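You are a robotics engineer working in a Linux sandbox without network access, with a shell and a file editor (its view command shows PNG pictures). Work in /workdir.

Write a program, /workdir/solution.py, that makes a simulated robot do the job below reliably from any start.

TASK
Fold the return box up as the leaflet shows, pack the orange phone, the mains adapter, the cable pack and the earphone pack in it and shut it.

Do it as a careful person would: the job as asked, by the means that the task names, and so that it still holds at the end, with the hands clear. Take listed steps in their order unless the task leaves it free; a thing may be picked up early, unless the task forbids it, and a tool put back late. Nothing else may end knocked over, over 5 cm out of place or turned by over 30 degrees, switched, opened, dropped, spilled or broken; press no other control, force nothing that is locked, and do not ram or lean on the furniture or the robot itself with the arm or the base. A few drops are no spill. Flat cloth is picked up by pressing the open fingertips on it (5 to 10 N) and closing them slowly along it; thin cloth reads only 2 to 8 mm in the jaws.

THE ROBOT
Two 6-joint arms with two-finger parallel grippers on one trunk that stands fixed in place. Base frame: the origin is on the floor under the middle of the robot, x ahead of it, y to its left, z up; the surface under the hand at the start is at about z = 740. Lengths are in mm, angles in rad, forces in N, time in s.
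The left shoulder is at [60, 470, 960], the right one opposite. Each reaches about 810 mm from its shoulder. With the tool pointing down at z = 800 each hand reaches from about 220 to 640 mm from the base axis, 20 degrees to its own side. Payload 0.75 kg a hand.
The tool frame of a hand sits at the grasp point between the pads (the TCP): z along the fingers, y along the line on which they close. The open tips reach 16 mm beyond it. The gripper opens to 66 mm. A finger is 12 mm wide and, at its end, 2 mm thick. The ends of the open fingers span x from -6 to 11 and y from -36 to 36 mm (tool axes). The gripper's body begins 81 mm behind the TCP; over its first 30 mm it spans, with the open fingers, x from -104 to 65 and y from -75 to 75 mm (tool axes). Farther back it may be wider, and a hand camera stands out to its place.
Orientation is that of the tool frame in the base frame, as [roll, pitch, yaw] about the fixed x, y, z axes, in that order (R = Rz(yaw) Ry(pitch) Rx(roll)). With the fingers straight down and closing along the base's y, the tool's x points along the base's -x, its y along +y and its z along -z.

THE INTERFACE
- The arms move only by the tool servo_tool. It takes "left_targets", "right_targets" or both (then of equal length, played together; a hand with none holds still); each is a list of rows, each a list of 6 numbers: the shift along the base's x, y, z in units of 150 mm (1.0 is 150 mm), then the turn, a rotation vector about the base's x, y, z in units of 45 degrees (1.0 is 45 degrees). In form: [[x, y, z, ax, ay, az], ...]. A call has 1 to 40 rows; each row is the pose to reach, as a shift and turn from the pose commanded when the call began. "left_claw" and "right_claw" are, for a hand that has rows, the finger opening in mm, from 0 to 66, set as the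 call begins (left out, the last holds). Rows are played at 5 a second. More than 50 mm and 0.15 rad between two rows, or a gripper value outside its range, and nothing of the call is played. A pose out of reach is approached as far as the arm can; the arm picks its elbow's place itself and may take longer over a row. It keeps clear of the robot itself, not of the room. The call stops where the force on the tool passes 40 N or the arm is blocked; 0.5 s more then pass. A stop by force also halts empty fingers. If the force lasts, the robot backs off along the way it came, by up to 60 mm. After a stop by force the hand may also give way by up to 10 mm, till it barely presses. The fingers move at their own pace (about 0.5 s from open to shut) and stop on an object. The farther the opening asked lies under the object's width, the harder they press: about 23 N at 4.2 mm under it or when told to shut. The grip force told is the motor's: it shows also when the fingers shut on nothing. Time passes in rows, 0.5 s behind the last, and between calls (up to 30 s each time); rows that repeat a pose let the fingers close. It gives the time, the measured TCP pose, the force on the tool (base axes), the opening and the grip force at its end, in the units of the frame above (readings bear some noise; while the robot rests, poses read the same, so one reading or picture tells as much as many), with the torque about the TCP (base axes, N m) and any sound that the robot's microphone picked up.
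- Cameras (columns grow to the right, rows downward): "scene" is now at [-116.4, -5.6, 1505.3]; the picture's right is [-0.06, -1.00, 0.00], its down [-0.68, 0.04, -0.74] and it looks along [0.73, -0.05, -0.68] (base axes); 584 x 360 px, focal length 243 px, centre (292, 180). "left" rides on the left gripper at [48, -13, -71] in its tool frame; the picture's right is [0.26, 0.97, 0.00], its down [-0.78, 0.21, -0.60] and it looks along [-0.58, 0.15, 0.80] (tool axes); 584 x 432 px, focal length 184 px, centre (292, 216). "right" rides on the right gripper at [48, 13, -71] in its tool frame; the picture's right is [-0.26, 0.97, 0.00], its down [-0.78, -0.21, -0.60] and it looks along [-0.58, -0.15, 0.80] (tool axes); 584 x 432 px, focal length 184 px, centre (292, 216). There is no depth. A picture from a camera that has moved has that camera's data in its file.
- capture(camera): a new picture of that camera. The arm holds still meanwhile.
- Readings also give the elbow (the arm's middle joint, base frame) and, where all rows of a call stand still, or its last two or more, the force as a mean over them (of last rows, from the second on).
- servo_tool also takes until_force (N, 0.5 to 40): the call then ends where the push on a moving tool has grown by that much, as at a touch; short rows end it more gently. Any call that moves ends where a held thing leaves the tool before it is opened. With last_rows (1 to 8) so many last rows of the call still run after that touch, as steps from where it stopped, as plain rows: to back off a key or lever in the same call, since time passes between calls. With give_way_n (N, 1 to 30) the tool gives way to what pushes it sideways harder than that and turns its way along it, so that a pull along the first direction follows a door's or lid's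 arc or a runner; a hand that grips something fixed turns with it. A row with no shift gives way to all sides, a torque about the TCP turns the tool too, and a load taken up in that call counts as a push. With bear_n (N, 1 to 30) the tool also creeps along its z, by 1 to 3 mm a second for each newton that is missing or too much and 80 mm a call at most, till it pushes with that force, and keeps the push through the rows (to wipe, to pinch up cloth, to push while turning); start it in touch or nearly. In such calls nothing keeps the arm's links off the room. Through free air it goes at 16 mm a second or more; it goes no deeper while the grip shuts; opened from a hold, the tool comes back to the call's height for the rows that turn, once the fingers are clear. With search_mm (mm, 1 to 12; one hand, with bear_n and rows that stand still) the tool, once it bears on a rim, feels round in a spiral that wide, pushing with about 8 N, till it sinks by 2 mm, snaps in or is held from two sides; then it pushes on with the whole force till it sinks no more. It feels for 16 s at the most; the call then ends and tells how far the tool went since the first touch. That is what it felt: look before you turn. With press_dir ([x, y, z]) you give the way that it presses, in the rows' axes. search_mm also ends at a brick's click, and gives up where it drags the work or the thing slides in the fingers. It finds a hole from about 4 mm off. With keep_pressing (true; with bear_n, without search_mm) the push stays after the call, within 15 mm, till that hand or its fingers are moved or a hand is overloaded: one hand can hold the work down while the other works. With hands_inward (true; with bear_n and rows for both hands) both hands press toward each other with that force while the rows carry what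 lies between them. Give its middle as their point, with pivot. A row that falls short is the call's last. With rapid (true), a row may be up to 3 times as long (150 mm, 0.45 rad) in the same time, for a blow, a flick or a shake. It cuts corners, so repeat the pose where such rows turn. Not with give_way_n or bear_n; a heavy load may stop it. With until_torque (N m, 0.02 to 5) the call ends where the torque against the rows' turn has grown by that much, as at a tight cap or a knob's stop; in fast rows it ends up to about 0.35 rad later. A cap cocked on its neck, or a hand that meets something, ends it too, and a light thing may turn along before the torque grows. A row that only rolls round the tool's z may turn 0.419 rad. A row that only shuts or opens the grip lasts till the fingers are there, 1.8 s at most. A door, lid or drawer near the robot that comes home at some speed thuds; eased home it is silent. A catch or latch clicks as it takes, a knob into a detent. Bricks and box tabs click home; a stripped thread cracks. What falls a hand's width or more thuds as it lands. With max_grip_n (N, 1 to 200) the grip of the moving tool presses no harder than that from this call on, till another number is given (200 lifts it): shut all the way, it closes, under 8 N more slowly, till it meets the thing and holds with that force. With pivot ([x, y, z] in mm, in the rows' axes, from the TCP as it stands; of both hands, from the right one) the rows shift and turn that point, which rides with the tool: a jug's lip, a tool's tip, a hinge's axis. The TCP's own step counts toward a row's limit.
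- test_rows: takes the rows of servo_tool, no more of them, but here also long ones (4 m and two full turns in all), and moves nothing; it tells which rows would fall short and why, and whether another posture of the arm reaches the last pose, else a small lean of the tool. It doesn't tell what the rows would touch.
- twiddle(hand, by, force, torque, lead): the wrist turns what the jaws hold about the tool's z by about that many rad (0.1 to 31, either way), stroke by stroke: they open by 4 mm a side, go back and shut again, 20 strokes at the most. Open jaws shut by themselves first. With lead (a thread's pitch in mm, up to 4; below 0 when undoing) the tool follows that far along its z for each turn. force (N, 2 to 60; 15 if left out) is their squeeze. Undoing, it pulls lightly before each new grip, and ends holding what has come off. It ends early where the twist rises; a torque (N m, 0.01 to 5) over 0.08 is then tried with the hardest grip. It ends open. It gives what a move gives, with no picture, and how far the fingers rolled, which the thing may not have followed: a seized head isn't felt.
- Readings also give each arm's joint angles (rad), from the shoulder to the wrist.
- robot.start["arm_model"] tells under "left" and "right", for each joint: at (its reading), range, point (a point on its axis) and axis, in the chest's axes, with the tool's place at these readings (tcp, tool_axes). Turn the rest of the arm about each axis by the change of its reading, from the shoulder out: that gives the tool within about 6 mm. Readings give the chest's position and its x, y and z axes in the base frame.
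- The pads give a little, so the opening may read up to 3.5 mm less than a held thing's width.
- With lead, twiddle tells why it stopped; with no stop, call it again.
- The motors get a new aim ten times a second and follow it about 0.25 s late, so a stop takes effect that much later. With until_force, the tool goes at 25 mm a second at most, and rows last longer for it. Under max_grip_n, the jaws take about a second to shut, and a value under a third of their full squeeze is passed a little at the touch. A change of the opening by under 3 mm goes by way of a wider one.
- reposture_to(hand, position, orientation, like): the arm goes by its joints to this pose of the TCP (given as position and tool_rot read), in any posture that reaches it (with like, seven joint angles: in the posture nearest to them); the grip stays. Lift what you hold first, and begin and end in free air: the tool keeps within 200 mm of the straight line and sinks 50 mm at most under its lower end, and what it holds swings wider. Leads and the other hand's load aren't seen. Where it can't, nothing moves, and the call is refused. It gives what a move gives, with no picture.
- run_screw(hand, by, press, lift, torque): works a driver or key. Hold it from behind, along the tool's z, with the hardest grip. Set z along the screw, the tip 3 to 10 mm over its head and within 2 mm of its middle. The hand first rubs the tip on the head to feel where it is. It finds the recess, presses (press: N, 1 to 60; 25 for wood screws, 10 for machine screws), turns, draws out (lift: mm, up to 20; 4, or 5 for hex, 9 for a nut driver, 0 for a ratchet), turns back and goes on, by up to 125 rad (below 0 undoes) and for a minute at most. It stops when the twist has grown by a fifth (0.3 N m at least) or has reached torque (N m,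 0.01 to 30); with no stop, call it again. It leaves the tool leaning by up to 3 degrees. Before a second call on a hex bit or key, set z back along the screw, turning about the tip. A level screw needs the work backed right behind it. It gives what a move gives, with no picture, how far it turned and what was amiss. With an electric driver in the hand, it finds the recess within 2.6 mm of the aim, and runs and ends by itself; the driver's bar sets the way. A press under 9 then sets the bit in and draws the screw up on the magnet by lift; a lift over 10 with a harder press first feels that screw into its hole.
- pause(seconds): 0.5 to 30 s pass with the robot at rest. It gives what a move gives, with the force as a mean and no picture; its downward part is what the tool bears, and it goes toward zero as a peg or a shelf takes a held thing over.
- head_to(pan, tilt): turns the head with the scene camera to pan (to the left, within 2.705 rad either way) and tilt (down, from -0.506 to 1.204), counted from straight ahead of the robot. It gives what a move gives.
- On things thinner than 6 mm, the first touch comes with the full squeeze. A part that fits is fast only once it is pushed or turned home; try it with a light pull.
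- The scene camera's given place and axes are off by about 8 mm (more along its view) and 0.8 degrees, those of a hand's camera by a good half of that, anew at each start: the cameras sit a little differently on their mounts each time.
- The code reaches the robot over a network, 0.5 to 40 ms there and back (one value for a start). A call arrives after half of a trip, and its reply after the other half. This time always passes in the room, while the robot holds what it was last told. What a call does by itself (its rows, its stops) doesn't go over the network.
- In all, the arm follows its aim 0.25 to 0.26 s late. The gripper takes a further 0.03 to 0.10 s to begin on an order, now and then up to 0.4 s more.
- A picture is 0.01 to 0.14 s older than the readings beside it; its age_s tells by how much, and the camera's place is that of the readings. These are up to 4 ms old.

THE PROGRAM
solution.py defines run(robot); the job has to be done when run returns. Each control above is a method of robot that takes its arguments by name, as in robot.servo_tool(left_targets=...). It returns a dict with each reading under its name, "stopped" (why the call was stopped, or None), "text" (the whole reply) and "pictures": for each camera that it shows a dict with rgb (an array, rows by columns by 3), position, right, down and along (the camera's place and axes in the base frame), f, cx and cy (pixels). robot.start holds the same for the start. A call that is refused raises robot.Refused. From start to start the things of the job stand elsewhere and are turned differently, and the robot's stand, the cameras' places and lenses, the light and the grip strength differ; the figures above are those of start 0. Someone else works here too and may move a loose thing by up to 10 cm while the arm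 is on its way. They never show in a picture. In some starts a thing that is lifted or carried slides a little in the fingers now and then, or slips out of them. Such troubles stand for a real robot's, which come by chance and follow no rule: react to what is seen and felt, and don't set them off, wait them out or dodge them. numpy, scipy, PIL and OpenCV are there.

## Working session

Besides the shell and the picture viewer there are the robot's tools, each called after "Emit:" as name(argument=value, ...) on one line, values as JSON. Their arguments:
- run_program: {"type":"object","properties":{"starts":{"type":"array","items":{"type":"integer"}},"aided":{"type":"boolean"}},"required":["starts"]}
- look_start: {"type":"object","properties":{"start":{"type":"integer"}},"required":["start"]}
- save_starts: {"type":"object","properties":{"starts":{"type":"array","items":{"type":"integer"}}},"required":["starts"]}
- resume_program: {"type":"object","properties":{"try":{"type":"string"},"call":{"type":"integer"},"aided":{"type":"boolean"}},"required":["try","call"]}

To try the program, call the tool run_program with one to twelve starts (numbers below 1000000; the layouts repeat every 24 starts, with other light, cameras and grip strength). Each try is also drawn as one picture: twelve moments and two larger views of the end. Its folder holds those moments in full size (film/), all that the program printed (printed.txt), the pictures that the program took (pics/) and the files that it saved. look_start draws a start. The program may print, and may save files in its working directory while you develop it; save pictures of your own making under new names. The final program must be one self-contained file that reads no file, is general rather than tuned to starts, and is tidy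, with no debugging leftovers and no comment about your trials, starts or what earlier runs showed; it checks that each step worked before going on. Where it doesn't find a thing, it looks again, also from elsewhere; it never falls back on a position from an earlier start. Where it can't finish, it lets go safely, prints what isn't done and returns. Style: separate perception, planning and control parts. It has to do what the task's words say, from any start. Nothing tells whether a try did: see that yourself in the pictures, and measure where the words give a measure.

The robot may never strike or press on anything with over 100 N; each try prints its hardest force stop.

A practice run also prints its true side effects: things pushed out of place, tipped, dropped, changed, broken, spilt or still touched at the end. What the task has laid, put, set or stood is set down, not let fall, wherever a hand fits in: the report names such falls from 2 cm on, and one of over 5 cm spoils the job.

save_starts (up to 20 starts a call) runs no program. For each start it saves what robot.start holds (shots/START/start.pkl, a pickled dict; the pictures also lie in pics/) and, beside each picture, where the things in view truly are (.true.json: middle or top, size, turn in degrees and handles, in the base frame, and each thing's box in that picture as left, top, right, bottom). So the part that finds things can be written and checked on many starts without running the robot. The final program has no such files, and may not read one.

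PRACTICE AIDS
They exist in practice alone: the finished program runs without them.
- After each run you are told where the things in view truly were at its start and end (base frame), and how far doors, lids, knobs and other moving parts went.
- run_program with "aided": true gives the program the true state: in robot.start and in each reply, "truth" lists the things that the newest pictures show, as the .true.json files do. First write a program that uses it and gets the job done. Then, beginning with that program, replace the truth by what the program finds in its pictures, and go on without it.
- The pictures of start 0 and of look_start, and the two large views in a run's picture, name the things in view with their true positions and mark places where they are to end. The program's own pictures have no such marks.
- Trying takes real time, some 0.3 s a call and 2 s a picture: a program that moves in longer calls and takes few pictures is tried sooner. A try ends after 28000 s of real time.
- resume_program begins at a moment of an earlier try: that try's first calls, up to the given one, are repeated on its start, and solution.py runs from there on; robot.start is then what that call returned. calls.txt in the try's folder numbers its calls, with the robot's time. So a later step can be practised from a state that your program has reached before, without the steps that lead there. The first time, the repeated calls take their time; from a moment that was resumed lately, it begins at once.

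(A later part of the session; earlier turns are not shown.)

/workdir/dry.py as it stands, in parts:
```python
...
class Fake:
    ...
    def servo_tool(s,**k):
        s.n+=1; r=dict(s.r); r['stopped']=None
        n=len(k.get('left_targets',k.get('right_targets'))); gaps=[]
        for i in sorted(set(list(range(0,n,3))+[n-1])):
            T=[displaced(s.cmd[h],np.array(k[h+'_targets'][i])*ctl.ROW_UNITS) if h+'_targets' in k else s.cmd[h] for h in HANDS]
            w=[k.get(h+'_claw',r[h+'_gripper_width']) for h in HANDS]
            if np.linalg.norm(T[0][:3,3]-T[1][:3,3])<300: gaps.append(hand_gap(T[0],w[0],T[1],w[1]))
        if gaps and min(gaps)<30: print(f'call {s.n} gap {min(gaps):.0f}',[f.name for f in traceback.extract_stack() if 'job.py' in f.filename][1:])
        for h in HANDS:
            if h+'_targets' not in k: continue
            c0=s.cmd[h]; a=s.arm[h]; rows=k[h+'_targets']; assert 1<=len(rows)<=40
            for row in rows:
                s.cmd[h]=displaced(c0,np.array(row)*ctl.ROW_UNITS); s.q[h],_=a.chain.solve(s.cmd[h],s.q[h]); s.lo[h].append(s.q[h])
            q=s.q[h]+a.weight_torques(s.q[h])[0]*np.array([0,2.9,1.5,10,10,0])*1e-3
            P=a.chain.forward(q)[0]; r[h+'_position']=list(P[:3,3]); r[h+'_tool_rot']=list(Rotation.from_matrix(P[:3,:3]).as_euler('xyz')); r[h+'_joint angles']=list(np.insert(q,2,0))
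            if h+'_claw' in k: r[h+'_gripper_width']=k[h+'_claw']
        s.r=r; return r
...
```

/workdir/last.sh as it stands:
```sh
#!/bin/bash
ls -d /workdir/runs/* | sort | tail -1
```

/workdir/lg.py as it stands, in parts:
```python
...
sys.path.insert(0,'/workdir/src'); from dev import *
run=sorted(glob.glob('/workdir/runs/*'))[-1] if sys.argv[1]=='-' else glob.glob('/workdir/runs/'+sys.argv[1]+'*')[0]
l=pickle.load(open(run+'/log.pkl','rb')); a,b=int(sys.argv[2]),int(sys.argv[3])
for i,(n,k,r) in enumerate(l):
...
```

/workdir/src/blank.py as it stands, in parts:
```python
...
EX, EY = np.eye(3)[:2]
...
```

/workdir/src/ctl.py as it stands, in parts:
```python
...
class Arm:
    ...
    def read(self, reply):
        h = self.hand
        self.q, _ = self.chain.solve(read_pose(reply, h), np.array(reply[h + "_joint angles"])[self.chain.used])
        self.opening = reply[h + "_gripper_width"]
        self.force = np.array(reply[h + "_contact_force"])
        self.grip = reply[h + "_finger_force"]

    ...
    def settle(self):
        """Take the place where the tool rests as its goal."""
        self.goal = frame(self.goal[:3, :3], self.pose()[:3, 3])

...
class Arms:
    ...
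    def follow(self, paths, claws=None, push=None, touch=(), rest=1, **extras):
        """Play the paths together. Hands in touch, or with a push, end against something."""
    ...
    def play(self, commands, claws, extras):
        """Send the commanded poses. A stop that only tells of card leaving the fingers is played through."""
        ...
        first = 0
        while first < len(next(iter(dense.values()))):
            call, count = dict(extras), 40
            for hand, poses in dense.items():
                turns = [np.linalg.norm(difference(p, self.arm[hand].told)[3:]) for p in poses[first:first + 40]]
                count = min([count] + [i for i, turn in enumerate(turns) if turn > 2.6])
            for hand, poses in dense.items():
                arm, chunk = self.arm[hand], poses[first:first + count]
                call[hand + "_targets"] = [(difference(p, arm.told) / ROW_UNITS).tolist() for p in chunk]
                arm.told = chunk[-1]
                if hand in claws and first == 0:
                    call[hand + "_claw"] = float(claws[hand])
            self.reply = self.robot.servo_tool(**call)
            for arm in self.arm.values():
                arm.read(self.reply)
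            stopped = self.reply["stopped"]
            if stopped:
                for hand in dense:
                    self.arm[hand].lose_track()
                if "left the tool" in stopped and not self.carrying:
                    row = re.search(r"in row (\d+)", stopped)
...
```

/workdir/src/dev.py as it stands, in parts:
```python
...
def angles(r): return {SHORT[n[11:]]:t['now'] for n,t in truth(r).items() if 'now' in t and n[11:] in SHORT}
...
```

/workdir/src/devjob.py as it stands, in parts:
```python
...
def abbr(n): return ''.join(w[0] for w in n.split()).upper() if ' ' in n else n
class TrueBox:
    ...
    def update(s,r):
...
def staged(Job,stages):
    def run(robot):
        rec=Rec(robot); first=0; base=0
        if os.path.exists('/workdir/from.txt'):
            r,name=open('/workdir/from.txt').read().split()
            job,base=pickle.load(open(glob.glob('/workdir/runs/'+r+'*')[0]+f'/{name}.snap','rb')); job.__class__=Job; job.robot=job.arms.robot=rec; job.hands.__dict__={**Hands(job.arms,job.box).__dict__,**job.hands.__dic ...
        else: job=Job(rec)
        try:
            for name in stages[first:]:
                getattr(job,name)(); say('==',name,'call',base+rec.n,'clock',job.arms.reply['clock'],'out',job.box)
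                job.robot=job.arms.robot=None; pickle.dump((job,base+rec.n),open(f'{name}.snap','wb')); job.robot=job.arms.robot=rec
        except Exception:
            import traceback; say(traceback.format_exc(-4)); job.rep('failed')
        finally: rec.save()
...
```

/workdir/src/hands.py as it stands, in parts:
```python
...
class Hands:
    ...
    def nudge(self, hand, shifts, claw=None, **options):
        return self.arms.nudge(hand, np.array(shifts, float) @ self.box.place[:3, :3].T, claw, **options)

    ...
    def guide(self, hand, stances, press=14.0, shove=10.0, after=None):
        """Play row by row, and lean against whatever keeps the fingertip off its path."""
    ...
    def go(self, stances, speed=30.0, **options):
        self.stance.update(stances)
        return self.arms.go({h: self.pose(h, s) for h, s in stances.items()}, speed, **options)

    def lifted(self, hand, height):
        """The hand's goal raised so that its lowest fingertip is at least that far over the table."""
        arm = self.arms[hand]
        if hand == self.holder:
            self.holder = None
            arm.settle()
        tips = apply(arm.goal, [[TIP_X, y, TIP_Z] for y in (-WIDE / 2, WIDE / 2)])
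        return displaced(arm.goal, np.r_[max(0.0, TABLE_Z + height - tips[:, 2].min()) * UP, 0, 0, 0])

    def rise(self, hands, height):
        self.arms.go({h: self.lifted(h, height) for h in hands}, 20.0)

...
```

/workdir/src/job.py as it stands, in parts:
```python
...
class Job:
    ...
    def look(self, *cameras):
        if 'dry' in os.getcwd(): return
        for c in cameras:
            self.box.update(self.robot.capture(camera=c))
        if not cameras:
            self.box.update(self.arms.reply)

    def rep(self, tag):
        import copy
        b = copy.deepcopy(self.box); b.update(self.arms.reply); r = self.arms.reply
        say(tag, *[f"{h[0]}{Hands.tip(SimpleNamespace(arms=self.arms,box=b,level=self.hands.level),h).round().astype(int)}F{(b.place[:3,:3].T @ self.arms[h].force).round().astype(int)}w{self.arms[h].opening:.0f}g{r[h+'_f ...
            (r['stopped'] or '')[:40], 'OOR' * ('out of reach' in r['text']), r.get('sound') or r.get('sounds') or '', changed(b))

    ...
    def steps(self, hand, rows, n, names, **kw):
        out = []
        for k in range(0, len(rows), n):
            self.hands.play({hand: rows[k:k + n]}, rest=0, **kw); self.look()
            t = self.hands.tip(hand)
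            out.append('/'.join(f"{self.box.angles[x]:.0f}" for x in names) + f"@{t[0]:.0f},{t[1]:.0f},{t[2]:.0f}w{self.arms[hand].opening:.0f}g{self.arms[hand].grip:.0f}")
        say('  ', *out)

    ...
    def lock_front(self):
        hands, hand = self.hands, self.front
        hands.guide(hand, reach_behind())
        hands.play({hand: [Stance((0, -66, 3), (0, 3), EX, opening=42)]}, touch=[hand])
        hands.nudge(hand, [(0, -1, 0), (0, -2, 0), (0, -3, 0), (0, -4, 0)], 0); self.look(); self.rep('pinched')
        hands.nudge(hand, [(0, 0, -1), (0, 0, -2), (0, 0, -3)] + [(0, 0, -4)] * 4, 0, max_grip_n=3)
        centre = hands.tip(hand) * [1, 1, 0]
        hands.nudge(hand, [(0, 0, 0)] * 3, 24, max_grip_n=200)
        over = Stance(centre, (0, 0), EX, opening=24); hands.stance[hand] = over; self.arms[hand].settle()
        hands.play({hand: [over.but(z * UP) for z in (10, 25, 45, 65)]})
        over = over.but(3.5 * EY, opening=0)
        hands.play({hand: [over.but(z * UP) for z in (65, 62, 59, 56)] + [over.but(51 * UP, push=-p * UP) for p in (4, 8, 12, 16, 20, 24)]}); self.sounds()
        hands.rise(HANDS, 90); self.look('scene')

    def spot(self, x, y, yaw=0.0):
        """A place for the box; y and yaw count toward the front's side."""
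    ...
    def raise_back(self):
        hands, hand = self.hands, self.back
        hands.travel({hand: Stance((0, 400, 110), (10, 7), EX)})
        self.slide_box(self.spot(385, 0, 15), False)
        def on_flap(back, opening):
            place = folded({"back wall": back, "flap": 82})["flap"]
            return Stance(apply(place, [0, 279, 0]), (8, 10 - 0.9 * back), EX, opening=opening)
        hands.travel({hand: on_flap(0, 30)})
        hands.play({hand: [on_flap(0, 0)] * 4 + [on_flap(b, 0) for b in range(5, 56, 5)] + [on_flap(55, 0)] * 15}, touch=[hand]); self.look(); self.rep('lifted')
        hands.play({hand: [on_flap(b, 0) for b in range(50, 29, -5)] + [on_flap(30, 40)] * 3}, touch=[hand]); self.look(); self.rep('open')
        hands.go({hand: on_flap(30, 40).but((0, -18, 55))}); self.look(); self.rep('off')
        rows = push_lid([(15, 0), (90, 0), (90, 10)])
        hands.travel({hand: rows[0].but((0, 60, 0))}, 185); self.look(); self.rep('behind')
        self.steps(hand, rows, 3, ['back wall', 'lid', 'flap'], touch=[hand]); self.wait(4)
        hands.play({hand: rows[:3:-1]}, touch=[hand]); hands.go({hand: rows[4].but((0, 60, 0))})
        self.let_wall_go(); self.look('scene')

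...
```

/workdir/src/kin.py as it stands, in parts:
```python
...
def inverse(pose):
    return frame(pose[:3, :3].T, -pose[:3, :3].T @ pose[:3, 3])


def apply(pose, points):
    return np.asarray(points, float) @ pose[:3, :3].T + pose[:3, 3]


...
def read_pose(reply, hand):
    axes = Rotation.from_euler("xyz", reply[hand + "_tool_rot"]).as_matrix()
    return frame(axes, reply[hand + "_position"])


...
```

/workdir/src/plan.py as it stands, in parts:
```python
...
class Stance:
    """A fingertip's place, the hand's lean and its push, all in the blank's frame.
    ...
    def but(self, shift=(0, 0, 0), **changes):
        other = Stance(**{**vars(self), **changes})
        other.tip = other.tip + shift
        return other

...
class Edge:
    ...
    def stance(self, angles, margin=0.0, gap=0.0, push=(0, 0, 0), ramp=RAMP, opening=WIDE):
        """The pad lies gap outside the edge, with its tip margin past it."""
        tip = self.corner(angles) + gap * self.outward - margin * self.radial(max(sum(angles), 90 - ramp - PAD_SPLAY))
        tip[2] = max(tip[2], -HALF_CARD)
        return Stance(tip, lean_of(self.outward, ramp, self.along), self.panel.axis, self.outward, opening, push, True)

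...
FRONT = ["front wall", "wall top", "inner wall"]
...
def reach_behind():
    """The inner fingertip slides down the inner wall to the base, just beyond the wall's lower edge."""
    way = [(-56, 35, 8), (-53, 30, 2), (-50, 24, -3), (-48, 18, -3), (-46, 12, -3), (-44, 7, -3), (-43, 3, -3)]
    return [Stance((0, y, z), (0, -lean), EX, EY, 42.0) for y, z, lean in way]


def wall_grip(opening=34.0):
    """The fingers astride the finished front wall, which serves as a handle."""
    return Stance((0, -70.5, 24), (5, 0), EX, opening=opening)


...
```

Emit:
resume_program(try="053_start0", call=265, aided=true)

```text
start 0: the program ran to its end; ended at 377 s after 9 calls; force stops 1, the hardest at 40 N; side effects: rb box is still touched; rb box front is still touched; rb box inner is still touched; picture: runs/058_start0/film.png
truly, at the start (base frame, mm): return box middle [408.0, 26.0, 741.0], turned 165.0 degrees; orange phone middle [404.0, 377.0, 748.0], turned 114.0 degrees; return box inside top [408.0, 24.0, 743.0], turned 165.0 degrees; mains adapter middle [635.0, 276.0, 751.0], turned 11.0 degrees; cable pack middle [383.0, -351.0, 750.0], turned -24.0 degrees; earphone pack middle [629.0, -350.0, 749.0], turned 174.0 degrees; return box right front ear middle [314.0, 154.0, 741.0], turned to -0.0 degrees (shut 90.0, open 0.0); return box right side middle [288.0, 57.0, 741.0], turned to 0.0 degrees (shut 90.0, open 0.0); return box front wall middle [433.0, 122.0, 741.0], turned to -0.0 degrees (shut 90.0, open 0.0); return box wall top middle [440.0, 149.0, 741.0], turned to -0.0 degrees (shut 90.0, open 0.0); return box inner wall middle [447.0, 175.0, 741.0], turned to -0.0 degrees (shut 90.0, open 0.0); return box lid middle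 [359.0, -160.0, 741.0], turned to -0.0 degrees (shut 90.0, open 0.0); return box right lid wing middle [249.0, -134.0, 741.0], turned to 0.0 degrees (shut 90.0, open 0.0); return box lid flap middle [337.0, -246.0, 741.0], turned to 0.0 degrees (shut 90.0, open 0.0); return box right back ear middle [264.0, -38.0, 741.0], turned to 0.0 degrees (shut 90.0, open 0.0); return box back wall middle [383.0, -70.0, 741.0], turned to -0.0 degrees (shut 90.0, open 0.0)
truly, at the end (base frame, mm): return box middle [386.0, -2.0, 741.0], turned 178.0 degrees; orange phone middle [404.0, 377.0, 748.0], turned 114.0 degrees; return box inside top [386.0, -4.0, 743.0], turned 178.0 degrees; mains adapter middle [635.0, 276.0, 751.0], turned 11.0 degrees; cable pack middle [383.0, -351.0, 750.0], turned -24.0 degrees; earphone pack middle [629.0, -350.0, 749.0], turned 174.0 degrees; return box front wall middle [389.0, 72.0, 766.0], turned to 90.4 degrees (shut 90.0, open 0.0); return box inner wall middle [389.0, 64.0, 769.0], turned to 109.5 degrees (shut 90.0, open 0.0); return box wall top middle [389.0, 68.0, 792.0], turned to 68.6 degrees (shut 90.0, open 0.0); return box back wall middle [382.0, -101.0, 741.0], turned to 0.1 degrees (shut 90.0, open 0.0); return box left back ear middle [456.0, -80.0, 767.0], turned to 81.4 degrees (shut 90.0, open 0.0); return box right back ear middle [311.0, -75.0, 767.0], turned to 78.8 degrees (shut 90.0, open 0.0); return box left side middle [486.0, -6.0, 766.0], turned to 88.2 degrees (shut 90.0, open 0.0); return box right side middle [287.0, 2.0, 766.0], turned to 88.2 degrees (shut 90.0, open 0.0); return box lid middle [379.0, -194.0, 742.0], turned to -0.2 degrees (shut 90.0, open 0.0); return box left lid wing middle [491.0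, -202.0, 742.0], turned to 0.3 degrees (shut 90.0, open 0.0)
truly, parts that move: return box right front ear turns from 90 (shut) to 0 (open) degrees: -0 at the start, -0 to -0 on the way, -0 at the end; return box right side turns from 90 (shut) to 0 (open) degrees: 0 at the start, 0 to 90.2 on the way, 88.2 at the end; return box front wall turns from 90 (shut) to 0 (open) degrees: -0 at the start, -0 to 90.4 on the way, 90.4 at the end; return box wall top turns from 90 (shut) to 0 (open) degrees: -0 at the start, -0 to 97.8 on the way, 68.6 at the end; return box inner wall turns from 90 (shut) to 0 (open) degrees: -0 at the start, -0 to 109.5 on the way, 109.5 at the end; return box lid turns from 90 (shut) to 0 (open) degrees: -0 at the start, -0.2 to -0 on the way, -0.2 at the end; return box right lid wing turns from 90 (shut) to 0 (open) degrees: 0 at the start, 0 to 0 on the way, 0 at the end; return box lid flap turns from 90 (shut) to 0 (open) degrees: 0 at the start, 0 to 0 on the way, 0 at the end
```

```bash
cd /workdir; cat $(./last.sh)/out.txt | cut -c1-330
```

```text
STOP stopped in row 2 (right hand): the force on the tool passed its limit at 40 N (the readings are from after the stop); the commanded pose is now the measured one
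Traceback (most recent call last):
  File "/workdir/src/job.py", line 177, in lock_front
    hands.nudge(hand, [(0, -1, 0), (0, -2, 0), (0, -3, 0), (0, -4, 0)], 0); self.look(); self.rep('pinched')
    ~~~~~~~~~~~^^^^^^^^^^^^^^^^^^^^^^^^^^^^^^^^^^^^^^^^^^^^^^^^^^^^^^^^^^^
  File "/workdir/src/hands.py", line 26, in nudge
    return self.arms.nudge(hand, np.array(shifts, float) @ self.box.place[:3, :3].T, claw, **options)
           ~~~~~~~~~~~~~~~^^^^^^^^^^^^^^^^^^^^^^^^^^^^^^^^^^^^^^^^^^^^^^^^^^^^^^^^^^^^^^^^^^^^^^^^^^^
  File "/workdir/src/ctl.py", line 203, in nudge
    stopped = self.play({hand: rows}, {} if claw is None else {hand: claw}, extras)
  File "/workdir/src/ctl.py", line 193, in play
    raise Stopped(stopped)
ctl.Stopped: stopped in row 2 (right hand): the force on the tool passed its limit at 40 N (the readings are from after the stop); the commanded pose is now the measured one

failed l[ 0 -69 3]F[ 9 -14 6]w11g20 r[-2 40 2]F[1 6 8]w30g0 stopped in row 2 (right hand): the force   [386 -2 178] FW90 WT69 IW108 NS88 NFE89 NBE79 FS88 FFE91 FBE81
```

```bash
cd /workdir; python - <<'E'
s=open('src/job.py').read()
s=s.replace("        hands.guide(hand, reach_behind())\n","        hands.guide(hand, reach_behind())\n        hands.rise([self.back], 15); hands.go({self.back: hands.stance[self.back].but((0, 50, 70))})\n")
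open('src/job.py','w').write(s)
E
```

```text
(no output)
```

Emit:
resume_program(try="053_start0", call=265, aided=true)

```text
start 0: the program ran to its end; ended at 407 s after 28 calls; force stops 1, the hardest at 40 N; side effects: rb box front is still touched; rb box inner is still touched; rb box lid is still touched; rb box right side is still touched; picture: runs/059_start0/film.png
truly, at the start (base frame, mm): return box middle [408.0, 26.0, 741.0], turned 165.0 degrees; orange phone middle [404.0, 377.0, 748.0], turned 114.0 degrees; return box inside top [408.0, 24.0, 743.0], turned 165.0 degrees; mains adapter middle [635.0, 276.0, 751.0], turned 11.0 degrees; cable pack middle [383.0, -351.0, 750.0], turned -24.0 degrees; earphone pack middle [629.0, -350.0, 749.0], turned 174.0 degrees; return box right front ear middle [314.0, 154.0, 741.0], turned to -0.0 degrees (shut 90.0, open 0.0); return box right side middle [288.0, 57.0, 741.0], turned to 0.0 degrees (shut 90.0, open 0.0); return box front wall middle [433.0, 122.0, 741.0], turned to -0.0 degrees (shut 90.0, open 0.0); return box wall top middle [440.0, 149.0, 741.0], turned to -0.0 degrees (shut 90.0, open 0.0); return box inner wall middle [447.0, 175.0, 741.0], turned to -0.0 degrees (shut 90.0, open 0.0); return box lid middle [359.0, -160.0, 741.0], turned to -0.0 degrees (shut 90.0, open 0.0); return box right lid wing middle [249.0, -134.0, 741.0], turned to 0.0 degrees (shut 90.0, open 0.0); return box lid flap middle [337.0, -246.0, 741.0], turned to 0.0 degrees (shut 90.0, open 0.0); return box right back ear middle [264.0, -38.0, 741.0], turned to 0.0 degrees (shut 90.0, open 0.0); return box back wall middle [383.0, -70.0, 741.0], turned to -0.0 degrees (shut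 90.0, open 0.0)
truly, at the end (base frame, mm): return box middle [296.0, -38.0, 861.0], turned 143.0 degrees; orange phone middle [404.0, 377.0, 748.0], turned 114.0 degrees; return box inside top [294.0, -39.0, 862.0], turned 143.0 degrees; mains adapter middle [635.0, 276.0, 751.0], turned 11.0 degrees; cable pack middle [383.0, -351.0, 750.0], turned -24.0 degrees; earphone pack middle [629.0, -350.0, 749.0], turned 174.0 degrees; return box front wall middle [337.0, 28.0, 870.0], turned to 89.6 degrees (shut 90.0, open 0.0); return box inner wall middle [330.0, 23.0, 874.0], turned to 109.0 degrees (shut 90.0, open 0.0); return box wall top middle [326.0, 38.0, 891.0], turned to 65.0 degrees (shut 90.0, open 0.0); return box left lid wing middle [330.0, -229.0, 861.0], turned to 0.3 degrees (shut 90.0, open 0.0); return box lid middle [259.0, -172.0, 794.0], turned to 38.2 degrees (shut 90.0, open 0.0); return box left back ear middle [282.0, -115.0, 935.0], turned to 80.9 degrees (shut 90.0, open 0.0); return box back wall middle [256.0, -103.0, 851.0], turned to -92.2 degrees (shut 90.0, open 0.0); return box right side middle [225.0, 21.0, 820.0], turned to 91.8 degrees (shut 90.0, open 0.0); return box left side middle [350.0, -74.0, 941.0], turned to 88.0 degrees (shut 90.0, open 0.0); return box lid flap middle [248.0, -246.0, 746.0], turned to 8.1 degrees (shut 90.0, open 0.0)
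truly, parts that move: return box right front ear turns from 90 (shut) to 0 (open) degrees: -0 at the start, -0 to -0 on the way, -0 at the end; return box right side turns from 90 (shut) to 0 (open) degrees: 0 at the start, 0 to 91.9 on the way, 91.8 at the end; return box front wall turns from 90 (shut) to 0 (open) degrees: -0 at the start, -0 to 90.5 on the way, 89.6 at the end; return box wall top turns from 90 (shut) to 0 (open) degrees: -0 at the start, -0 to 97.9 on the way, 65 at the end; return box inner wall turns from 90 (shut) to 0 (open) degrees: -0 at the start, -0 to 118.3 on the way, 109 at the end; return box lid turns from 90 (shut) to 0 (open) degrees: -0 at the start, -0.7 to 41.7 on the way, 38.2 at the end; return box right lid wing turns from 90 (shut) to 0 (open) degrees: 0 at the start, 0 to 0.2 on the way, 0.2 at the end; return box lid flap turns from 90 (shut) to 0 (open) degrees: 0 at the start, 0 to 13.6 on the way, 8.1 at the end
```

```bash
cd /workdir; cat $(./last.sh)/out.txt | cut -c1-330
```

```text
pinched l[ -2 -57 1]F[-11 14 0]w40g20 r[ -6 106 72]F[-6 -7 -7]w30g0    [383 12 178] FW86 WT77 IW56 NS89 NFE89 NBE79 FS89 FFE89 FBE81
== lock_front call 282 clock 388.9 out [381 9 177.1 t2 z827] FW85 WT62 IW74 BW-5 NS88 NFE89? NBE79 FS88 FFE89 FBE81
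slid l[ -3 -58 25]F[-9 8 -6]w36g22 r[ 95 327 112]F[-1 0 -5]w0g18    [403 143 181] t5 z767 WT57 IW81 BW-3
== to_lid call 291 clock 402.1 out [404 143 180.7 t5 z829] FW84 WT57 IW81 BW-3 NS89 NFE89? NBE79 FS89 FFE89 FBE81
STOP stopped in row 2 (left hand): the force on the tool passed its limit at 40 N (the readings are from after the stop); the commanded pose is now the measured one
Traceback (most recent call last):
  File "/workdir/src/hands.py", line 74, in go
    return self.arms.go({h: self.pose(h, s) for h, s in stances.items()}, speed, **options)
           ~~~~~~~~~~~~^^^^^^^^^^^^^^^^^^^^^^^^^^^^^^^^^^^^^^^^^^^^^^^^^^^^^^^^^^^^^^^^^^^^
  File "/workdir/src/ctl.py", line 208, in go
    return self.follow({h: line(self.arm[h].goal, g, speed) for h, g in goals.items()}, **options)
           ~~~~~~~~~~~^^^^^^^^^^^^^^^^^^^^^^^^^^^^^^^^^^^^^^^^^^^^^^^^^^^^^^^^^^^^^^^^^^^^^^^^^^^^
  File "/workdir/src/ctl.py", line 148, in follow
    stopped = self.play(commands, claws or {}, extras)
  File "/workdir/src/ctl.py", line 193, in play
    raise Stopped(stopped)
ctl.Stopped: stopped in row 2 (left hand): the force on the tool passed its limit at 40 N (the readings are from after the stop); the commanded pose is now the measured one

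failed l[-14 -71 108]F[-9 1 0]w25g20 r[-64 125 114]F[3 3 1]w0g18 stopped in row 2 (left hand): the force    [295 -44 157] t39 z861 FW90 WT65 IW109 BW-92 lid38 flap8 NS92
```

```bash
cd /workdir; python - <<'E'
s=open('src/plan.py').read()
s=s.replace('''(-46, 12, -3), (-44, 7, -3), (-43, 3, -3)]
    return [Stance((0, y, z), (0, -lean), EX, EY, 42.0) for y, z, lean in way]''','''(-47, 12, -3), (-46, 7, -3), (-46, 3, -3)]
    return [Stance((0, y, z), (0, -lean), EX, EY, 38.0 if z > 15 else 30.0) for y, z, lean in way]''')
open('src/plan.py','w').write(s)
s=open('src/job.py').read()
s=s.replace("        hands.play({hand: [Stance((0, -66, 3), (0, 3), EX, opening=42)]}, touch=[hand])\n","        self.look(); self.rep('behind')\n")
s=s.replace("[(0, -1, 0), (0, -2, 0), (0, -3, 0), (0, -4, 0)], 0); self.look(); self.rep('pinched')","[(0, -3, 0), (0, -6, 0), (0, -8, 0), (0, -8, 0)], 0); self.look(); self.rep('pinched')\n        assert self.arms[hand].opening < 12")
s=s.replace("hands.rise(HANDS, 90); self.look('scene')\n\n    def spot","hands.rise(HANDS, 90); self.look('scene'); assert self.box.angles['wall top'] > 78 or 'dry' in os.getcwd()\n\n    def spot")
open('src/job.py','w').write(s)
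E
```

```text
(no output)
```

Emit:
resume_program(try="053_start0", call=265, aided=true)

```text
start 0: the program ran to its end; ended at 380 s after 10 calls; force stops 0; side effects: rb box is still touched; rb box front is still touched; rb box inner is still touched; picture: runs/060_start0/film.png
truly, at the start (base frame, mm): return box middle [408.0, 26.0, 741.0], turned 165.0 degrees; orange phone middle [404.0, 377.0, 748.0], turned 114.0 degrees; return box inside top [408.0, 24.0, 743.0], turned 165.0 degrees; mains adapter middle [635.0, 276.0, 751.0], turned 11.0 degrees; cable pack middle [383.0, -351.0, 750.0], turned -24.0 degrees; earphone pack middle [629.0, -350.0, 749.0], turned 174.0 degrees; return box right front ear middle [314.0, 154.0, 741.0], turned to -0.0 degrees (shut 90.0, open 0.0); return box right side middle [288.0, 57.0, 741.0], turned to 0.0 degrees (shut 90.0, open 0.0); return box front wall middle [433.0, 122.0, 741.0], turned to -0.0 degrees (shut 90.0, open 0.0); return box wall top middle [440.0, 149.0, 741.0], turned to -0.0 degrees (shut 90.0, open 0.0); return box inner wall middle [447.0, 175.0, 741.0], turned to -0.0 degrees (shut 90.0, open 0.0); return box lid middle [359.0, -160.0, 741.0], turned to -0.0 degrees (shut 90.0, open 0.0); return box right lid wing middle [249.0, -134.0, 741.0], turned to 0.0 degrees (shut 90.0, open 0.0); return box lid flap middle [337.0, -246.0, 741.0], turned to 0.0 degrees (shut 90.0, open 0.0); return box right back ear middle [264.0, -38.0, 741.0], turned to 0.0 degrees (shut 90.0, open 0.0); return box back wall middle [383.0, -70.0, 741.0], turned to -0.0 degrees (shut 90.0, open 0.0)
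truly, at the end (base frame, mm): return box middle [386.0, 5.0, 741.0], turned 178.0 degrees; orange phone middle [404.0, 377.0, 748.0], turned 114.0 degrees; return box inside top [386.0, 3.0, 743.0], turned 178.0 degrees; mains adapter middle [635.0, 276.0, 751.0], turned 11.0 degrees; cable pack middle [383.0, -351.0, 750.0], turned -24.0 degrees; earphone pack middle [629.0, -350.0, 749.0], turned 174.0 degrees; return box front wall middle [389.0, 82.0, 766.0], turned to 83.4 degrees (shut 90.0, open 0.0); return box inner wall middle [388.0, 57.0, 785.0], turned to 56.6 degrees (shut 90.0, open 0.0); return box wall top middle [389.0, 82.0, 792.0], turned to 61.9 degrees (shut 90.0, open 0.0); return box left front ear middle [460.0, 73.0, 768.0], turned to 88.8 degrees (shut 90.0, open 0.0); return box right front ear middle [317.0, 79.0, 768.0], turned to 88.8 degrees (shut 90.0, open 0.0); return box back wall middle [382.0, -94.0, 741.0], turned to 0.0 degrees (shut 90.0, open 0.0); return box left back ear middle [456.0, -73.0, 768.0], turned to 81.3 degrees (shut 90.0, open 0.0); return box right back ear middle [309.0, -68.0, 768.0], turned to 78.6 degrees (shut 90.0, open 0.0); return box left side middle [486.0, 1.0, 766.0], turned to 86.6 degrees (shut 90.0, open 0.0); return box right side middle [285.0, 9.0, 766.0], turned to 86.6 degrees (shut 90.0, open 0.0)
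truly, parts that move: return box right front ear turns from 90 (shut) to 0 (open) degrees: -0 at the start, -0 to 88.8 on the way, 88.8 at the end; return box right side turns from 90 (shut) to 0 (open) degrees: 0 at the start, 0 to 90.2 on the way, 86.6 at the end; return box front wall turns from 90 (shut) to 0 (open) degrees: -0 at the start, -0 to 89.5 on the way, 83.4 at the end; return box wall top turns from 90 (shut) to 0 (open) degrees: -0 at the start, -0 to 97.9 on the way, 61.9 at the end; return box inner wall turns from 90 (shut) to 0 (open) degrees: -0 at the start, -0 to 59.3 on the way, 56.6 at the end; return box lid turns from 90 (shut) to 0 (open) degrees: -0 at the start, -0.2 to -0 on the way, -0 at the end; return box right lid wing turns from 90 (shut) to 0 (open) degrees: 0 at the start, 0 to 0 on the way, 0 at the end; return box lid flap turns from 90 (shut) to 0 (open) degrees: 0 at the start, 0 to 0 on the way, 0 at the end
```

```bash
cd /workdir; cat $(./last.sh)/out.txt | cut -c1-330
```

```text
behind l[ 0 -35 0]F[ 10 -12 4]w43g23 r[-3 98 71]F[-7 -7 -6]w30g0    [386 5 178] FW84 WT63 IW55 NS86 NFE89 NBE79 FS86 FFE89 FBE81
pinched l[ 0 -35 0]F[-10 16 6]w43g23 r[-3 99 72]F[-7 -6 -6]w30g0    [386 5 178]
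Traceback (most recent call last):
  File "/workdir/src/devjob.py", line 37, in run
    getattr(job,name)(); say('==',name,'call',base+rec.n,'clock',job.arms.reply['clock'],'out',job.box)
    ~~~~~~~~~~~~~~~~~^^
  File "/workdir/src/job.py", line 179, in lock_front
    assert self.arms[hand].opening < 12
           ^^^^^^^^^^^^^^^^^^^^^^^^^^^^
AssertionError

failed l[ 0 -35 0]F[-10 16 6]w43g23 r[-3 99 72]F[-7 -6 -6]w30g0    [386 5 178]
```

```bash
cd /workdir; cat > lt.py <<'E'
import pickle,sys,glob,numpy as np,re
sys.path.insert(0,'/workdir/src'); from devjob import *
run=sorted(glob.glob('/workdir/runs/*'))[-1] if sys.argv[1]=='-' else glob.glob('/workdir/runs/'+sys.argv[1]+'*')[0]
l=pickle.load(open(run+'/log.pkl','rb')); a,b=int(sys.argv[2]),int(sys.argv[3]); B=TrueBox(); last={}
for i,(n,k,r) in enumerate(l):
    B.update(r)
    if a<=i<=b and n in('servo_tool','pause'):
        ch=' '.join(f"{abbr(x)}{v:.0f}" for x,v in B.angles.items() if abs(v-last.get(x,0))>1); last=dict(B.angles)
        print(i,len(k.get('left_targets',k.get('right_targets',[]))),*[f"{h[0]}{apply(inverse(B.place)@read_pose(r,h),[4,0,16]).round().astype(int)}F{np.array(r[h+'_contact_force']).round().astype(int)}w{r[h+'_gripper_width']:.0f}/{k.get(h+'_claw','')}g{r[h+'_finger_force']:.0f}".replace('  ',' ') for h in HANDS if h+'_targets' in k],B.place[:2,3].round(),ch,(r['stopped'] or '')[:50])
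E
python lt.py - 0 12; python lt.py 059 0 10;  python lt.py 058 0 10
```

```text
1 1 l[ 0 -71 41]F[-8 9 7]w39/38.0g0 r[-4 39 7]F[-1 3 21]w30/g0 [385.  -1.] FW87 WT91 IW22 NS89 NBE79 FS89 FFE90 FBE81 
2 1 l[ -1 -67 36]F[-8 9 10]w39/g1 r[-4 39 7]F[ 4 3 21]w30/g0 [385.  -1.] FW90 WT98 IW26 NS90 FS90 FFE91 
3 1 l[ 2 -63 25]F[-8 7 5]w39/g2 r[-4 39 7]F[ 0 2 19]w29/g0 [385.  -1.] IW41 
4 1 l[ 2 -63 18]F[-7 6 7]w39/g2 r[-4 39 7]F[ 1 2 21]w29/g0 [385.  -1.] IW50 
5 1 l[ 0 -60 11]F[-10  9  5]w31/30.0g1 r[-4 39 7]F[-2 -1 22]w29/g0 [385.  -1.] IW57 
6 1 l[ -1 -59  7]F[-8 11 5]w31/g1 r[-4 39 7]F[ 1 3 21]w29/g0 [385.  -1.]  
7 1 l[ 0 -59  3]F[-7 8 3]w31/g1 r[-4 39 7]F[-2 -1 22]w29/g0 [385.  -1.] IW59 
8 2 r[-3 46 14]F[ 7 7 -8]w30/g0 [386.   5.] FW84 WT63 IW54 NS87 FS87 
9 4 r[-5 96 77]F[ 8 6 -6]w30/g0 [386.   5.]  
10 4 l[ 0 -54  1]F[ 10 -17  6]w43/0.0g23 [386.   5.] IW57 
1 1 l[ 0 -73 41]F[-8 9 7]w42/42.0g0 r[-4 39 7]F[-1 3 21]w30/g0 [385.  -1.] FW87 WT92 IW22 NS89 NBE79 FS89 FFE90 FBE81 
2 1 l[ -1 -69 37]F[-8 8 10]w42/g1 r[-4 39 7]F[ 1 2 21]w30/g0 [385.  -1.] FW89 WT98 IW26 FFE91 
3 1 l[ 2 -65 25]F[-7 6 5]w42/g2 r[-4 39 7]F[ 3 3 20]w29/g0 [385.  -1.] IW42 
4 1 l[ 2 -65 17]F[-9 8 6]w42/g2 r[-4 39 7]F[ 1 2 21]w29/g0 [385.  -1.] IW52 
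5 1 l[ 2 -65 11]F[-9 8 6]w42/g1 r[-4 39 7]F[-2 -1 20]w29/g0 [385.  -1.] IW56 
6 1 l[ -1 -63  7]F[-10 10  6]w42/g1 r[-4 39 7]F[-2 0 20]w29/g0 [385.  -1.]  
7 1 l[ -1 -62  3]F[-7 6 5]w42/g1 r[-4 39 7]F[-5 -1 20]w29/g0 [385.  -1.]  
8 2 r[-2 49 13]F[ 6 7 -8]w30/g0 [386.   8.] FW87 WT88 IW42 
9 4 r[-5 99 77]F[ 7 7 -8]w30/g0 [386.   8.]  
10 2 l[ -2 -52  2]F[ 10 -14  0]w42/g2 [384.  11.] WT87 
1 1 l[ 0 -73 41]F[-8 9 7]w42/42.0g0 r[-4 39 7]F[-1 3 21]w30/g0 [385.  -1.] FW87 WT92 IW22 NS89 NBE79 FS89 FFE90 FBE81 
2 1 l[ -1 -69 37]F[-8 8 10]w42/g1 r[-4 39 7]F[ 1 1 21]w30/g0 [385.  -1.] FW89 WT98 IW26 FFE91 
3 1 l[ 1 -65 26]F[-7 6 5]w42/g2 r[-4 39 7]F[ 3 3 20]w29/g0 [385.  -1.] IW42 
4 1 l[ 2 -66 17]F[-8 8 7]w42/g2 r[-4 39 7]F[ 1 2 20]w29/g0 [385.  -1.] IW53 
5 1 l[ 1 -65 11]F[-9 8 5]w42/g1 r[-4 39 7]F[ 1 1 21]w29/g0 [385.  -1.] IW55 
6 1 l[ -1 -62  7]F[-2 2 5]w42/g1 r[-4 40 7]F[-2 0 20]w29/g0 [385.  -1.]  
7 1 l[ -1 -61  4]F[-4 3 5]w42/g1 r[-4 39 7]F[-1 0 22]w29/g0 [385.  -1.] IW54 
8 2 l[ 0 -61  4]F[ 7 -10 -4]w42/g1 r[-4 39 7]F[-8 -2 23]w30/g0 [385.  -1.]  
9 4 l[ 0 -66  4]F[-8 15 6]w11/0.0g20 [386.  -2.] FW90 WT69 IW108 NS88 FS88 FFE91 stopped in row 2 (right hand): the force on the to
```

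```bash
cd /workdir; python - <<'E'
import pickle,sys,glob,numpy as np
sys.path.insert(0,'/workdir/src'); from devjob import *
l=pickle.load(open(glob.glob('runs/060*')[0]+'/log.pkl','rb'))
for i in (7,8,9):
    n,k,r=l[i]; print({a:(np.round(b,3).tolist() if 'targets' in a else b) for a,b in k.items()}); print([r[x] for x in ('clock','left_position','left_gripper_width','left_finger_force','left_contact_force','right_position')],[x for x in r['text'].split('\n') if not re.match(r'(clock|left|right|chest|head|truth)', x)])
E
ls $(./last.sh)/film
```

```text
{'left_targets': [[-0.006, -0.002, -0.021, -0.0, 0.003, -0.001]], 'right_targets': [[0.008, -0.005, -0.0, -0.001, -0.002, -0.004]]}
[375.5, [391.3, 57.4, 760.8], 30.7, 0.8, [-7.3, 7.6, 2.9], [387.2, -48.4, 762.8]] []
{'right_targets': [[0.051, 0.061, 0.272, 0.08, -0.017, -0.027], [0.088, 0.11, 0.373, 0.134, -0.013, -0.057]]}
[377.0, [391.5, 57.8, 759.2], 43.2, 23.2, [-11.4, 14.2, 3.6], [386.3, -49.3, 769.5]] []
{'right_targets': [[-0.009, -0.123, 0.129, -0.0, 0.004, -0.007], [-0.022, -0.242, 0.256, -0.001, 0.004, -0.015], [-0.034, -0.36, 0.382, -0.002, 0.005, -0.022], [-0.034, -0.36, 0.382, -0.002, 0.005, -0.022]]}
[378.4, [391.7, 57.7, 759.2], 43.2, 22.8, [-9.6, 12.4, 3.9], [386.6, -99.7, 832.4]] []
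00_369s.png
01_369s.png
02_369s.png
03_369s.png
04_369s.png
05_369s.png
06_380s.png
07_380s.png
08_380s.png
09_380s.png
10_380s.png
11_380s.png
```

```bash
cd /workdir; python - <<'E'
s=open('src/plan.py').read()
s=s.replace('''def wall_grip(''','''def pinch_wall():
    """The outer finger stays on the front wall while the inner one draws the tabs over the base."""
    return [Stance((0, -76, 3), (0, 3), EX, -EY, opening) for opening in (26.0, 22.0, 18.0, 14.0, 10.0)]


def wall_grip(''')
open('src/plan.py','w').write(s)
s=open('src/job.py').read()
s=s.replace("        hands.rise([self.back], 15); hands.go({self.back: hands.stance[self.back].but((0, 50, 70))})\n","")
s=s.replace("        hands.nudge(hand, [(0, -3, 0), (0, -6, 0), (0, -8, 0), (0, -8, 0)], 0);","        self.steps(hand, pinch_wall(), 1, FRONT, touch=[hand])\n        hands.nudge(hand, [(0, 0, 0)] * 3, 0);")
open('src/job.py','w').write(s)
s=open('src/hands.py').read()
s=s.replace('''            self.holder = None
            arm.settle()
''','''            self.holder = None
            arm.settle()
            self.arms.follow({hand: []}, push={hand: [arm.push * part for part in (0.8, 0.6, 0.45, 0.3, 0.15, 0)]},
                             touch=[hand], rest=5)
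''')
open('src/hands.py','w').write(s)
E
```

```text
(no output)
```

Emit:
resume_program(try="053_start0", call=265, aided=true)

```text
start 0: the program ran to its end; ended at 605 s after 173 calls; force stops 1, the hardest at 40 N; side effects: rb box lid is still touched; rb box left dust is still touched; picture: runs/061_start0/film.png
truly, at the start (base frame, mm): return box middle [408.0, 26.0, 741.0], turned 165.0 degrees; orange phone middle [404.0, 377.0, 748.0], turned 114.0 degrees; return box inside top [408.0, 24.0, 743.0], turned 165.0 degrees; mains adapter middle [635.0, 276.0, 751.0], turned 11.0 degrees; cable pack middle [383.0, -351.0, 750.0], turned -24.0 degrees; earphone pack middle [629.0, -350.0, 749.0], turned 174.0 degrees; return box right front ear middle [314.0, 154.0, 741.0], turned to -0.0 degrees (shut 90.0, open 0.0); return box right side middle [288.0, 57.0, 741.0], turned to 0.0 degrees (shut 90.0, open 0.0); return box front wall middle [433.0, 122.0, 741.0], turned to -0.0 degrees (shut 90.0, open 0.0); return box wall top middle [440.0, 149.0, 741.0], turned to -0.0 degrees (shut 90.0, open 0.0); return box inner wall middle [447.0, 175.0, 741.0], turned to -0.0 degrees (shut 90.0, open 0.0); return box lid middle [359.0, -160.0, 741.0], turned to -0.0 degrees (shut 90.0, open 0.0); return box right lid wing middle [249.0, -134.0, 741.0], turned to 0.0 degrees (shut 90.0, open 0.0); return box lid flap middle [337.0, -246.0, 741.0], turned to 0.0 degrees (shut 90.0, open 0.0); return box right back ear middle [264.0, -38.0, 741.0], turned to 0.0 degrees (shut 90.0, open 0.0); return box back wall middle [383.0, -70.0, 741.0], turned to -0.0 degrees (shut 90.0, open 0.0)
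truly, at the end (base frame, mm): return box middle [408.0, 111.0, 742.0], turned 176.0 degrees; orange phone middle [404.0, 377.0, 748.0], turned 114.0 degrees; return box inside top [408.0, 109.0, 743.0], turned 176.0 degrees; mains adapter middle [635.0, 276.0, 751.0], turned 11.0 degrees; cable pack middle [383.0, -351.0, 750.0], turned -24.0 degrees; earphone pack middle [629.0, -350.0, 749.0], turned 174.0 degrees; return box lid middle [395.0, -81.0, 742.0], turned to 0.3 degrees (shut 90.0, open 0.0); return box left lid wing middle [489.0, -91.0, 761.0], turned to 88.8 degrees (shut 90.0, open 0.0); return box back wall middle [401.0, 12.0, 742.0], turned to -0.1 degrees (shut 90.0, open 0.0); return box right lid wing middle [298.0, -77.0, 760.0], turned to 83.9 degrees (shut 90.0, open 0.0); return box left back ear middle [475.0, 31.0, 767.0], turned to 81.1 degrees (shut 90.0, open 0.0); return box right back ear middle [330.0, 40.0, 767.0], turned to 78.5 degrees (shut 90.0, open 0.0); return box lid flap middle [388.0, -170.0, 743.0], turned to 0.4 degrees (shut 90.0, open 0.0); return box left side middle [508.0, 103.0, 767.0], turned to 88.7 degrees (shut 90.0, open 0.0); return box right side middle [309.0, 118.0, 766.0], turned to 88.7 degrees (shut 90.0, open 0.0); return box inner wall middle [413.0, 178.0, 768.0], turned to 98.2 degrees (shut 90.0, open 0.0)
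truly, parts that move: return box right front ear turns from 90 (shut) to 0 (open) degrees: -0 at the start, -0 to -0 on the way, -0 at the end; return box right side turns from 90 (shut) to 0 (open) degrees: 0 at the start, 0 to 90.2 on the way, 88.7 at the end; return box front wall turns from 90 (shut) to 0 (open) degrees: -0 at the start, -0 to 89.7 on the way, 89.5 at the end; return box wall top turns from 90 (shut) to 0 (open) degrees: -0 at the start, -0 to 97.8 on the way, 80.8 at the end; return box inner wall turns from 90 (shut) to 0 (open) degrees: -0 at the start, -0 to 101.9 on the way, 98.2 at the end; return box lid turns from 90 (shut) to 0 (open) degrees: -0 at the start, -0.2 to 0.3 on the way, 0.3 at the end; return box right lid wing turns from 90 (shut) to 0 (open) degrees: 0 at the start, 0 to 145.4 on the way, 83.9 at the end; return box lid flap turns from 90 (shut) to 0 (open) degrees: 0 at the start, 0 to 0.4 on the way, 0.4 at the end
```

```bash
cd /workdir; cat $(./last.sh)/out.txt | cut -c1-330
```

```text
behind l[ 1 -46 2]F[ 8 -7 4]w31g2 r[-2 41 2]F[ 0 -1 21]w30g0    [385 -1 178] FW89 WT97 IW58 NS90 NFE89 NBE79 FS90 FFE90 FBE81
   89/88/75@1,-75,2w23g16 89/88/75@1,-75,2w23g7 89/80/87@1,-76,2w20g11 89/72/101@1,-76,1w15g7 90/79/102@1,-75,1w9g8
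pinched l[ 1 -75 1]F[-1 3 -3]w9g23 r[-1 42 2]F[ -7 -10 20]w29g0    [387 0 178] WT79 IW102
['heard: click, click']
== lock_front call 288 clock 396.8 out [386 0 178.0] FW90 WT80 IW98 NS89 NFE89? NBE79 FS89 FFE90 FBE81
slid l[ 1 -71 23]F[-10 9 -5]w9g23 r[ 84 326 111]F[-1 -2 -5]w0g18    [406 128 179] WT81 IW100
== to_lid call 297 clock 410.5 out [406 128 179.5] FW90 WT81 IW98 NS89 NFE89? NBE79 FS89 FFE90 FBE81
shut ['left'] l[135 196 -1]F[ 18 -18 15]w33g6 r[-61 220 1]F[-3 -4 25]w65g0    [406 127 180]
   0@135,196,-1w29g8 9@134,196,5w28g8 0@86,196,22w0g15 0@81,196,25w0g18 0@80,197,30w0g19
waited l[ 80 197 31]F[-2 5 -6]w0g18 r[-60 221 1]F[-10 -1 25]w64g0    [403 123 182]
let go False l[146 193 29]F[-6 14 -6]w66g0 r[-59 221 1]F[-11 -2 25]w64g0    [403 122 182]
shut ['left'] l[134 197 -2]F[ 16 -21 19]w40g6 r[-60 221 1]F[-10 -1 25]w63g0    [401 122 182]
   3@135,197,0w35g9 5@135,197,2w32g9 8@135,197,4w32g8 0@93,191,25w24g0 0@80,191,28w0g0
waited l[ 78 192 30]F[-1 3 -4]w0g0 r[-60 220 1]F[-13 -3 24]w64g0    [400 121 182]
let go False l[145 194 29]F[-6 12 -6]w66g0 r[-60 220 1]F[-12 -3 25]w64g0    [400 121 182]
shut ['left'] l[134 196 -2]F[ 19 -26 18]w38g6 r[-60 221 1]F[-10 0 24]w64g0    [398 120 182]
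   1@135,196,-1w35g8 6@134,196,3w32g9 13@134,197,7w32g9 17@132,197,14w29g6 4@79,191,29w0g16
waited l[ 79 193 30]F[ 0 -1 -5]w0g16 r[-59 221 1]F[-11 -3 24]w64g0    [398 120 182] NW4
let go False l[147 193 29]F[-7 13 -6]w66g0 r[-60 221 1]F[-10 -2 25]w64g0    [398 120 182]
shut ['left'] l[135 197 -2]F[ 18 -27 18]w32g6 r[-60 221 1]F[-9 0 25]w64g0    [396 119 183]
   6@134,197,0w28g8 10@134,197,3w26g8 16@133,197,7w24g8 31@129,197,16w22g8 92@95,196,29w4g8
waited l[ 95 196 29]F[6 0 0]w4g8 r[-60 221 1]F[-10 1 27]w64g0    [394 117 183] NW91
let go True l[142 188 27]F[-6 14 -5]w66g0 r[-60 221 1]F[-10 0 27]w64g0    [394 117 183] NW50
top l[ 65 187 24]F[ 7 -6 6]w66g1 r[-61 221 2]F[-8 3 32]w65g0    [394 118 183] NW143
held l[ 65 187 22]F[ 8 -8 3]w66g0 r[-60 221 2]F[-3 4 30]w65g0    [394 118 183] NW145
back l[112 194 29]F[-7 14 -6]w66g0 r[-61 221 2]F[ 4 4 31]w66g0    [394 118 183] NW84
== crease_wings call 400 clock 547.4 out [395 120 183.5] FW90? WT81 IW98? NS89 NFE89? NBE79 NW84 FS89 FFE90? FBE81
shut [] l[ -1 174 1]F[-3 5 25]w66g0 r[-133 219 -2]F[-13 -3 3]w30g8    [396 118 183]
   24@-130,220,15w22g7 47@-122,220,25w13g5 75@-103,217,25w4g8 82@-98,217,26w3g8 83@-98,217,26w3g9
waited l[ -2 174 1]F[10 -1 30]w66g0 r[-97 217 26]F[-18 -4 -5]w3g9    [396 118 182] FW84
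let go True l[ -2 174 1]F[10 -1 28]w66g1 r[-145 218 28]F[15 6 3]w66g0    [396 118 182] FW46
top l[ -2 174 1]F[ 4 5 24]w66g0 r[-65 217 22]F[-12 -4 -4]w66g0    [396 118 182] FW144
held l[ -2 174 1]F[ 5 4 24]w66g0 r[-65 217 22]F[-9 -4 -3]w66g0    [397 118 182]
back l[ -1 174 1]F[-3 8 23]w65g0 r[-113 219 25]F[13 5 3]w66g0    [397 118 182] FW84
STOP stopped in row 5 (right hand): the force on the tool passed its limit at 40 N (the readings are from after the stop); the commanded pose is now the measured one
Traceback (most recent call last):
  File "/workdir/src/job.py", line 226, in crease_flap
    hands.travel({self.back: Stance((-60, 330, 90), (0, 25), EX + EY)})
    ~~~~~~~~~~~~^^^^^^^^^^^^^^^^^^^^^^^^^^^^^^^^^^^^^^^^^^^^^^^^^^^^^^^
  File "/workdir/src/hands.py", line 97, in travel
    self.arms.follow(paths, claws={h: s.opening for h, s in stances.items()})
    ~~~~~~~~~~~~~~~~^^^^^^^^^^^^^^^^^^^^^^^^^^^^^^^^^^^^^^^^^^^^^^^^^^^^^^^^^
  File "/workdir/src/ctl.py", line 148, in follow
    stopped = self.play(commands, claws or {}, extras)
  File "/workdir/src/ctl.py", line 193, in play
    raise Stopped(stopped)
ctl.Stopped: stopped in row 5 (right hand): the force on the tool passed its limit at 40 N (the readings are from after the stop); the commanded pose is now the measured one

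failed l[ -1 170 2]F[ 5 -4 4]w66g0 r[-93 218 40]F[10 8 1]w3g23 stopped in row 5 (right hand): the force   [408 111 176] FW89
```

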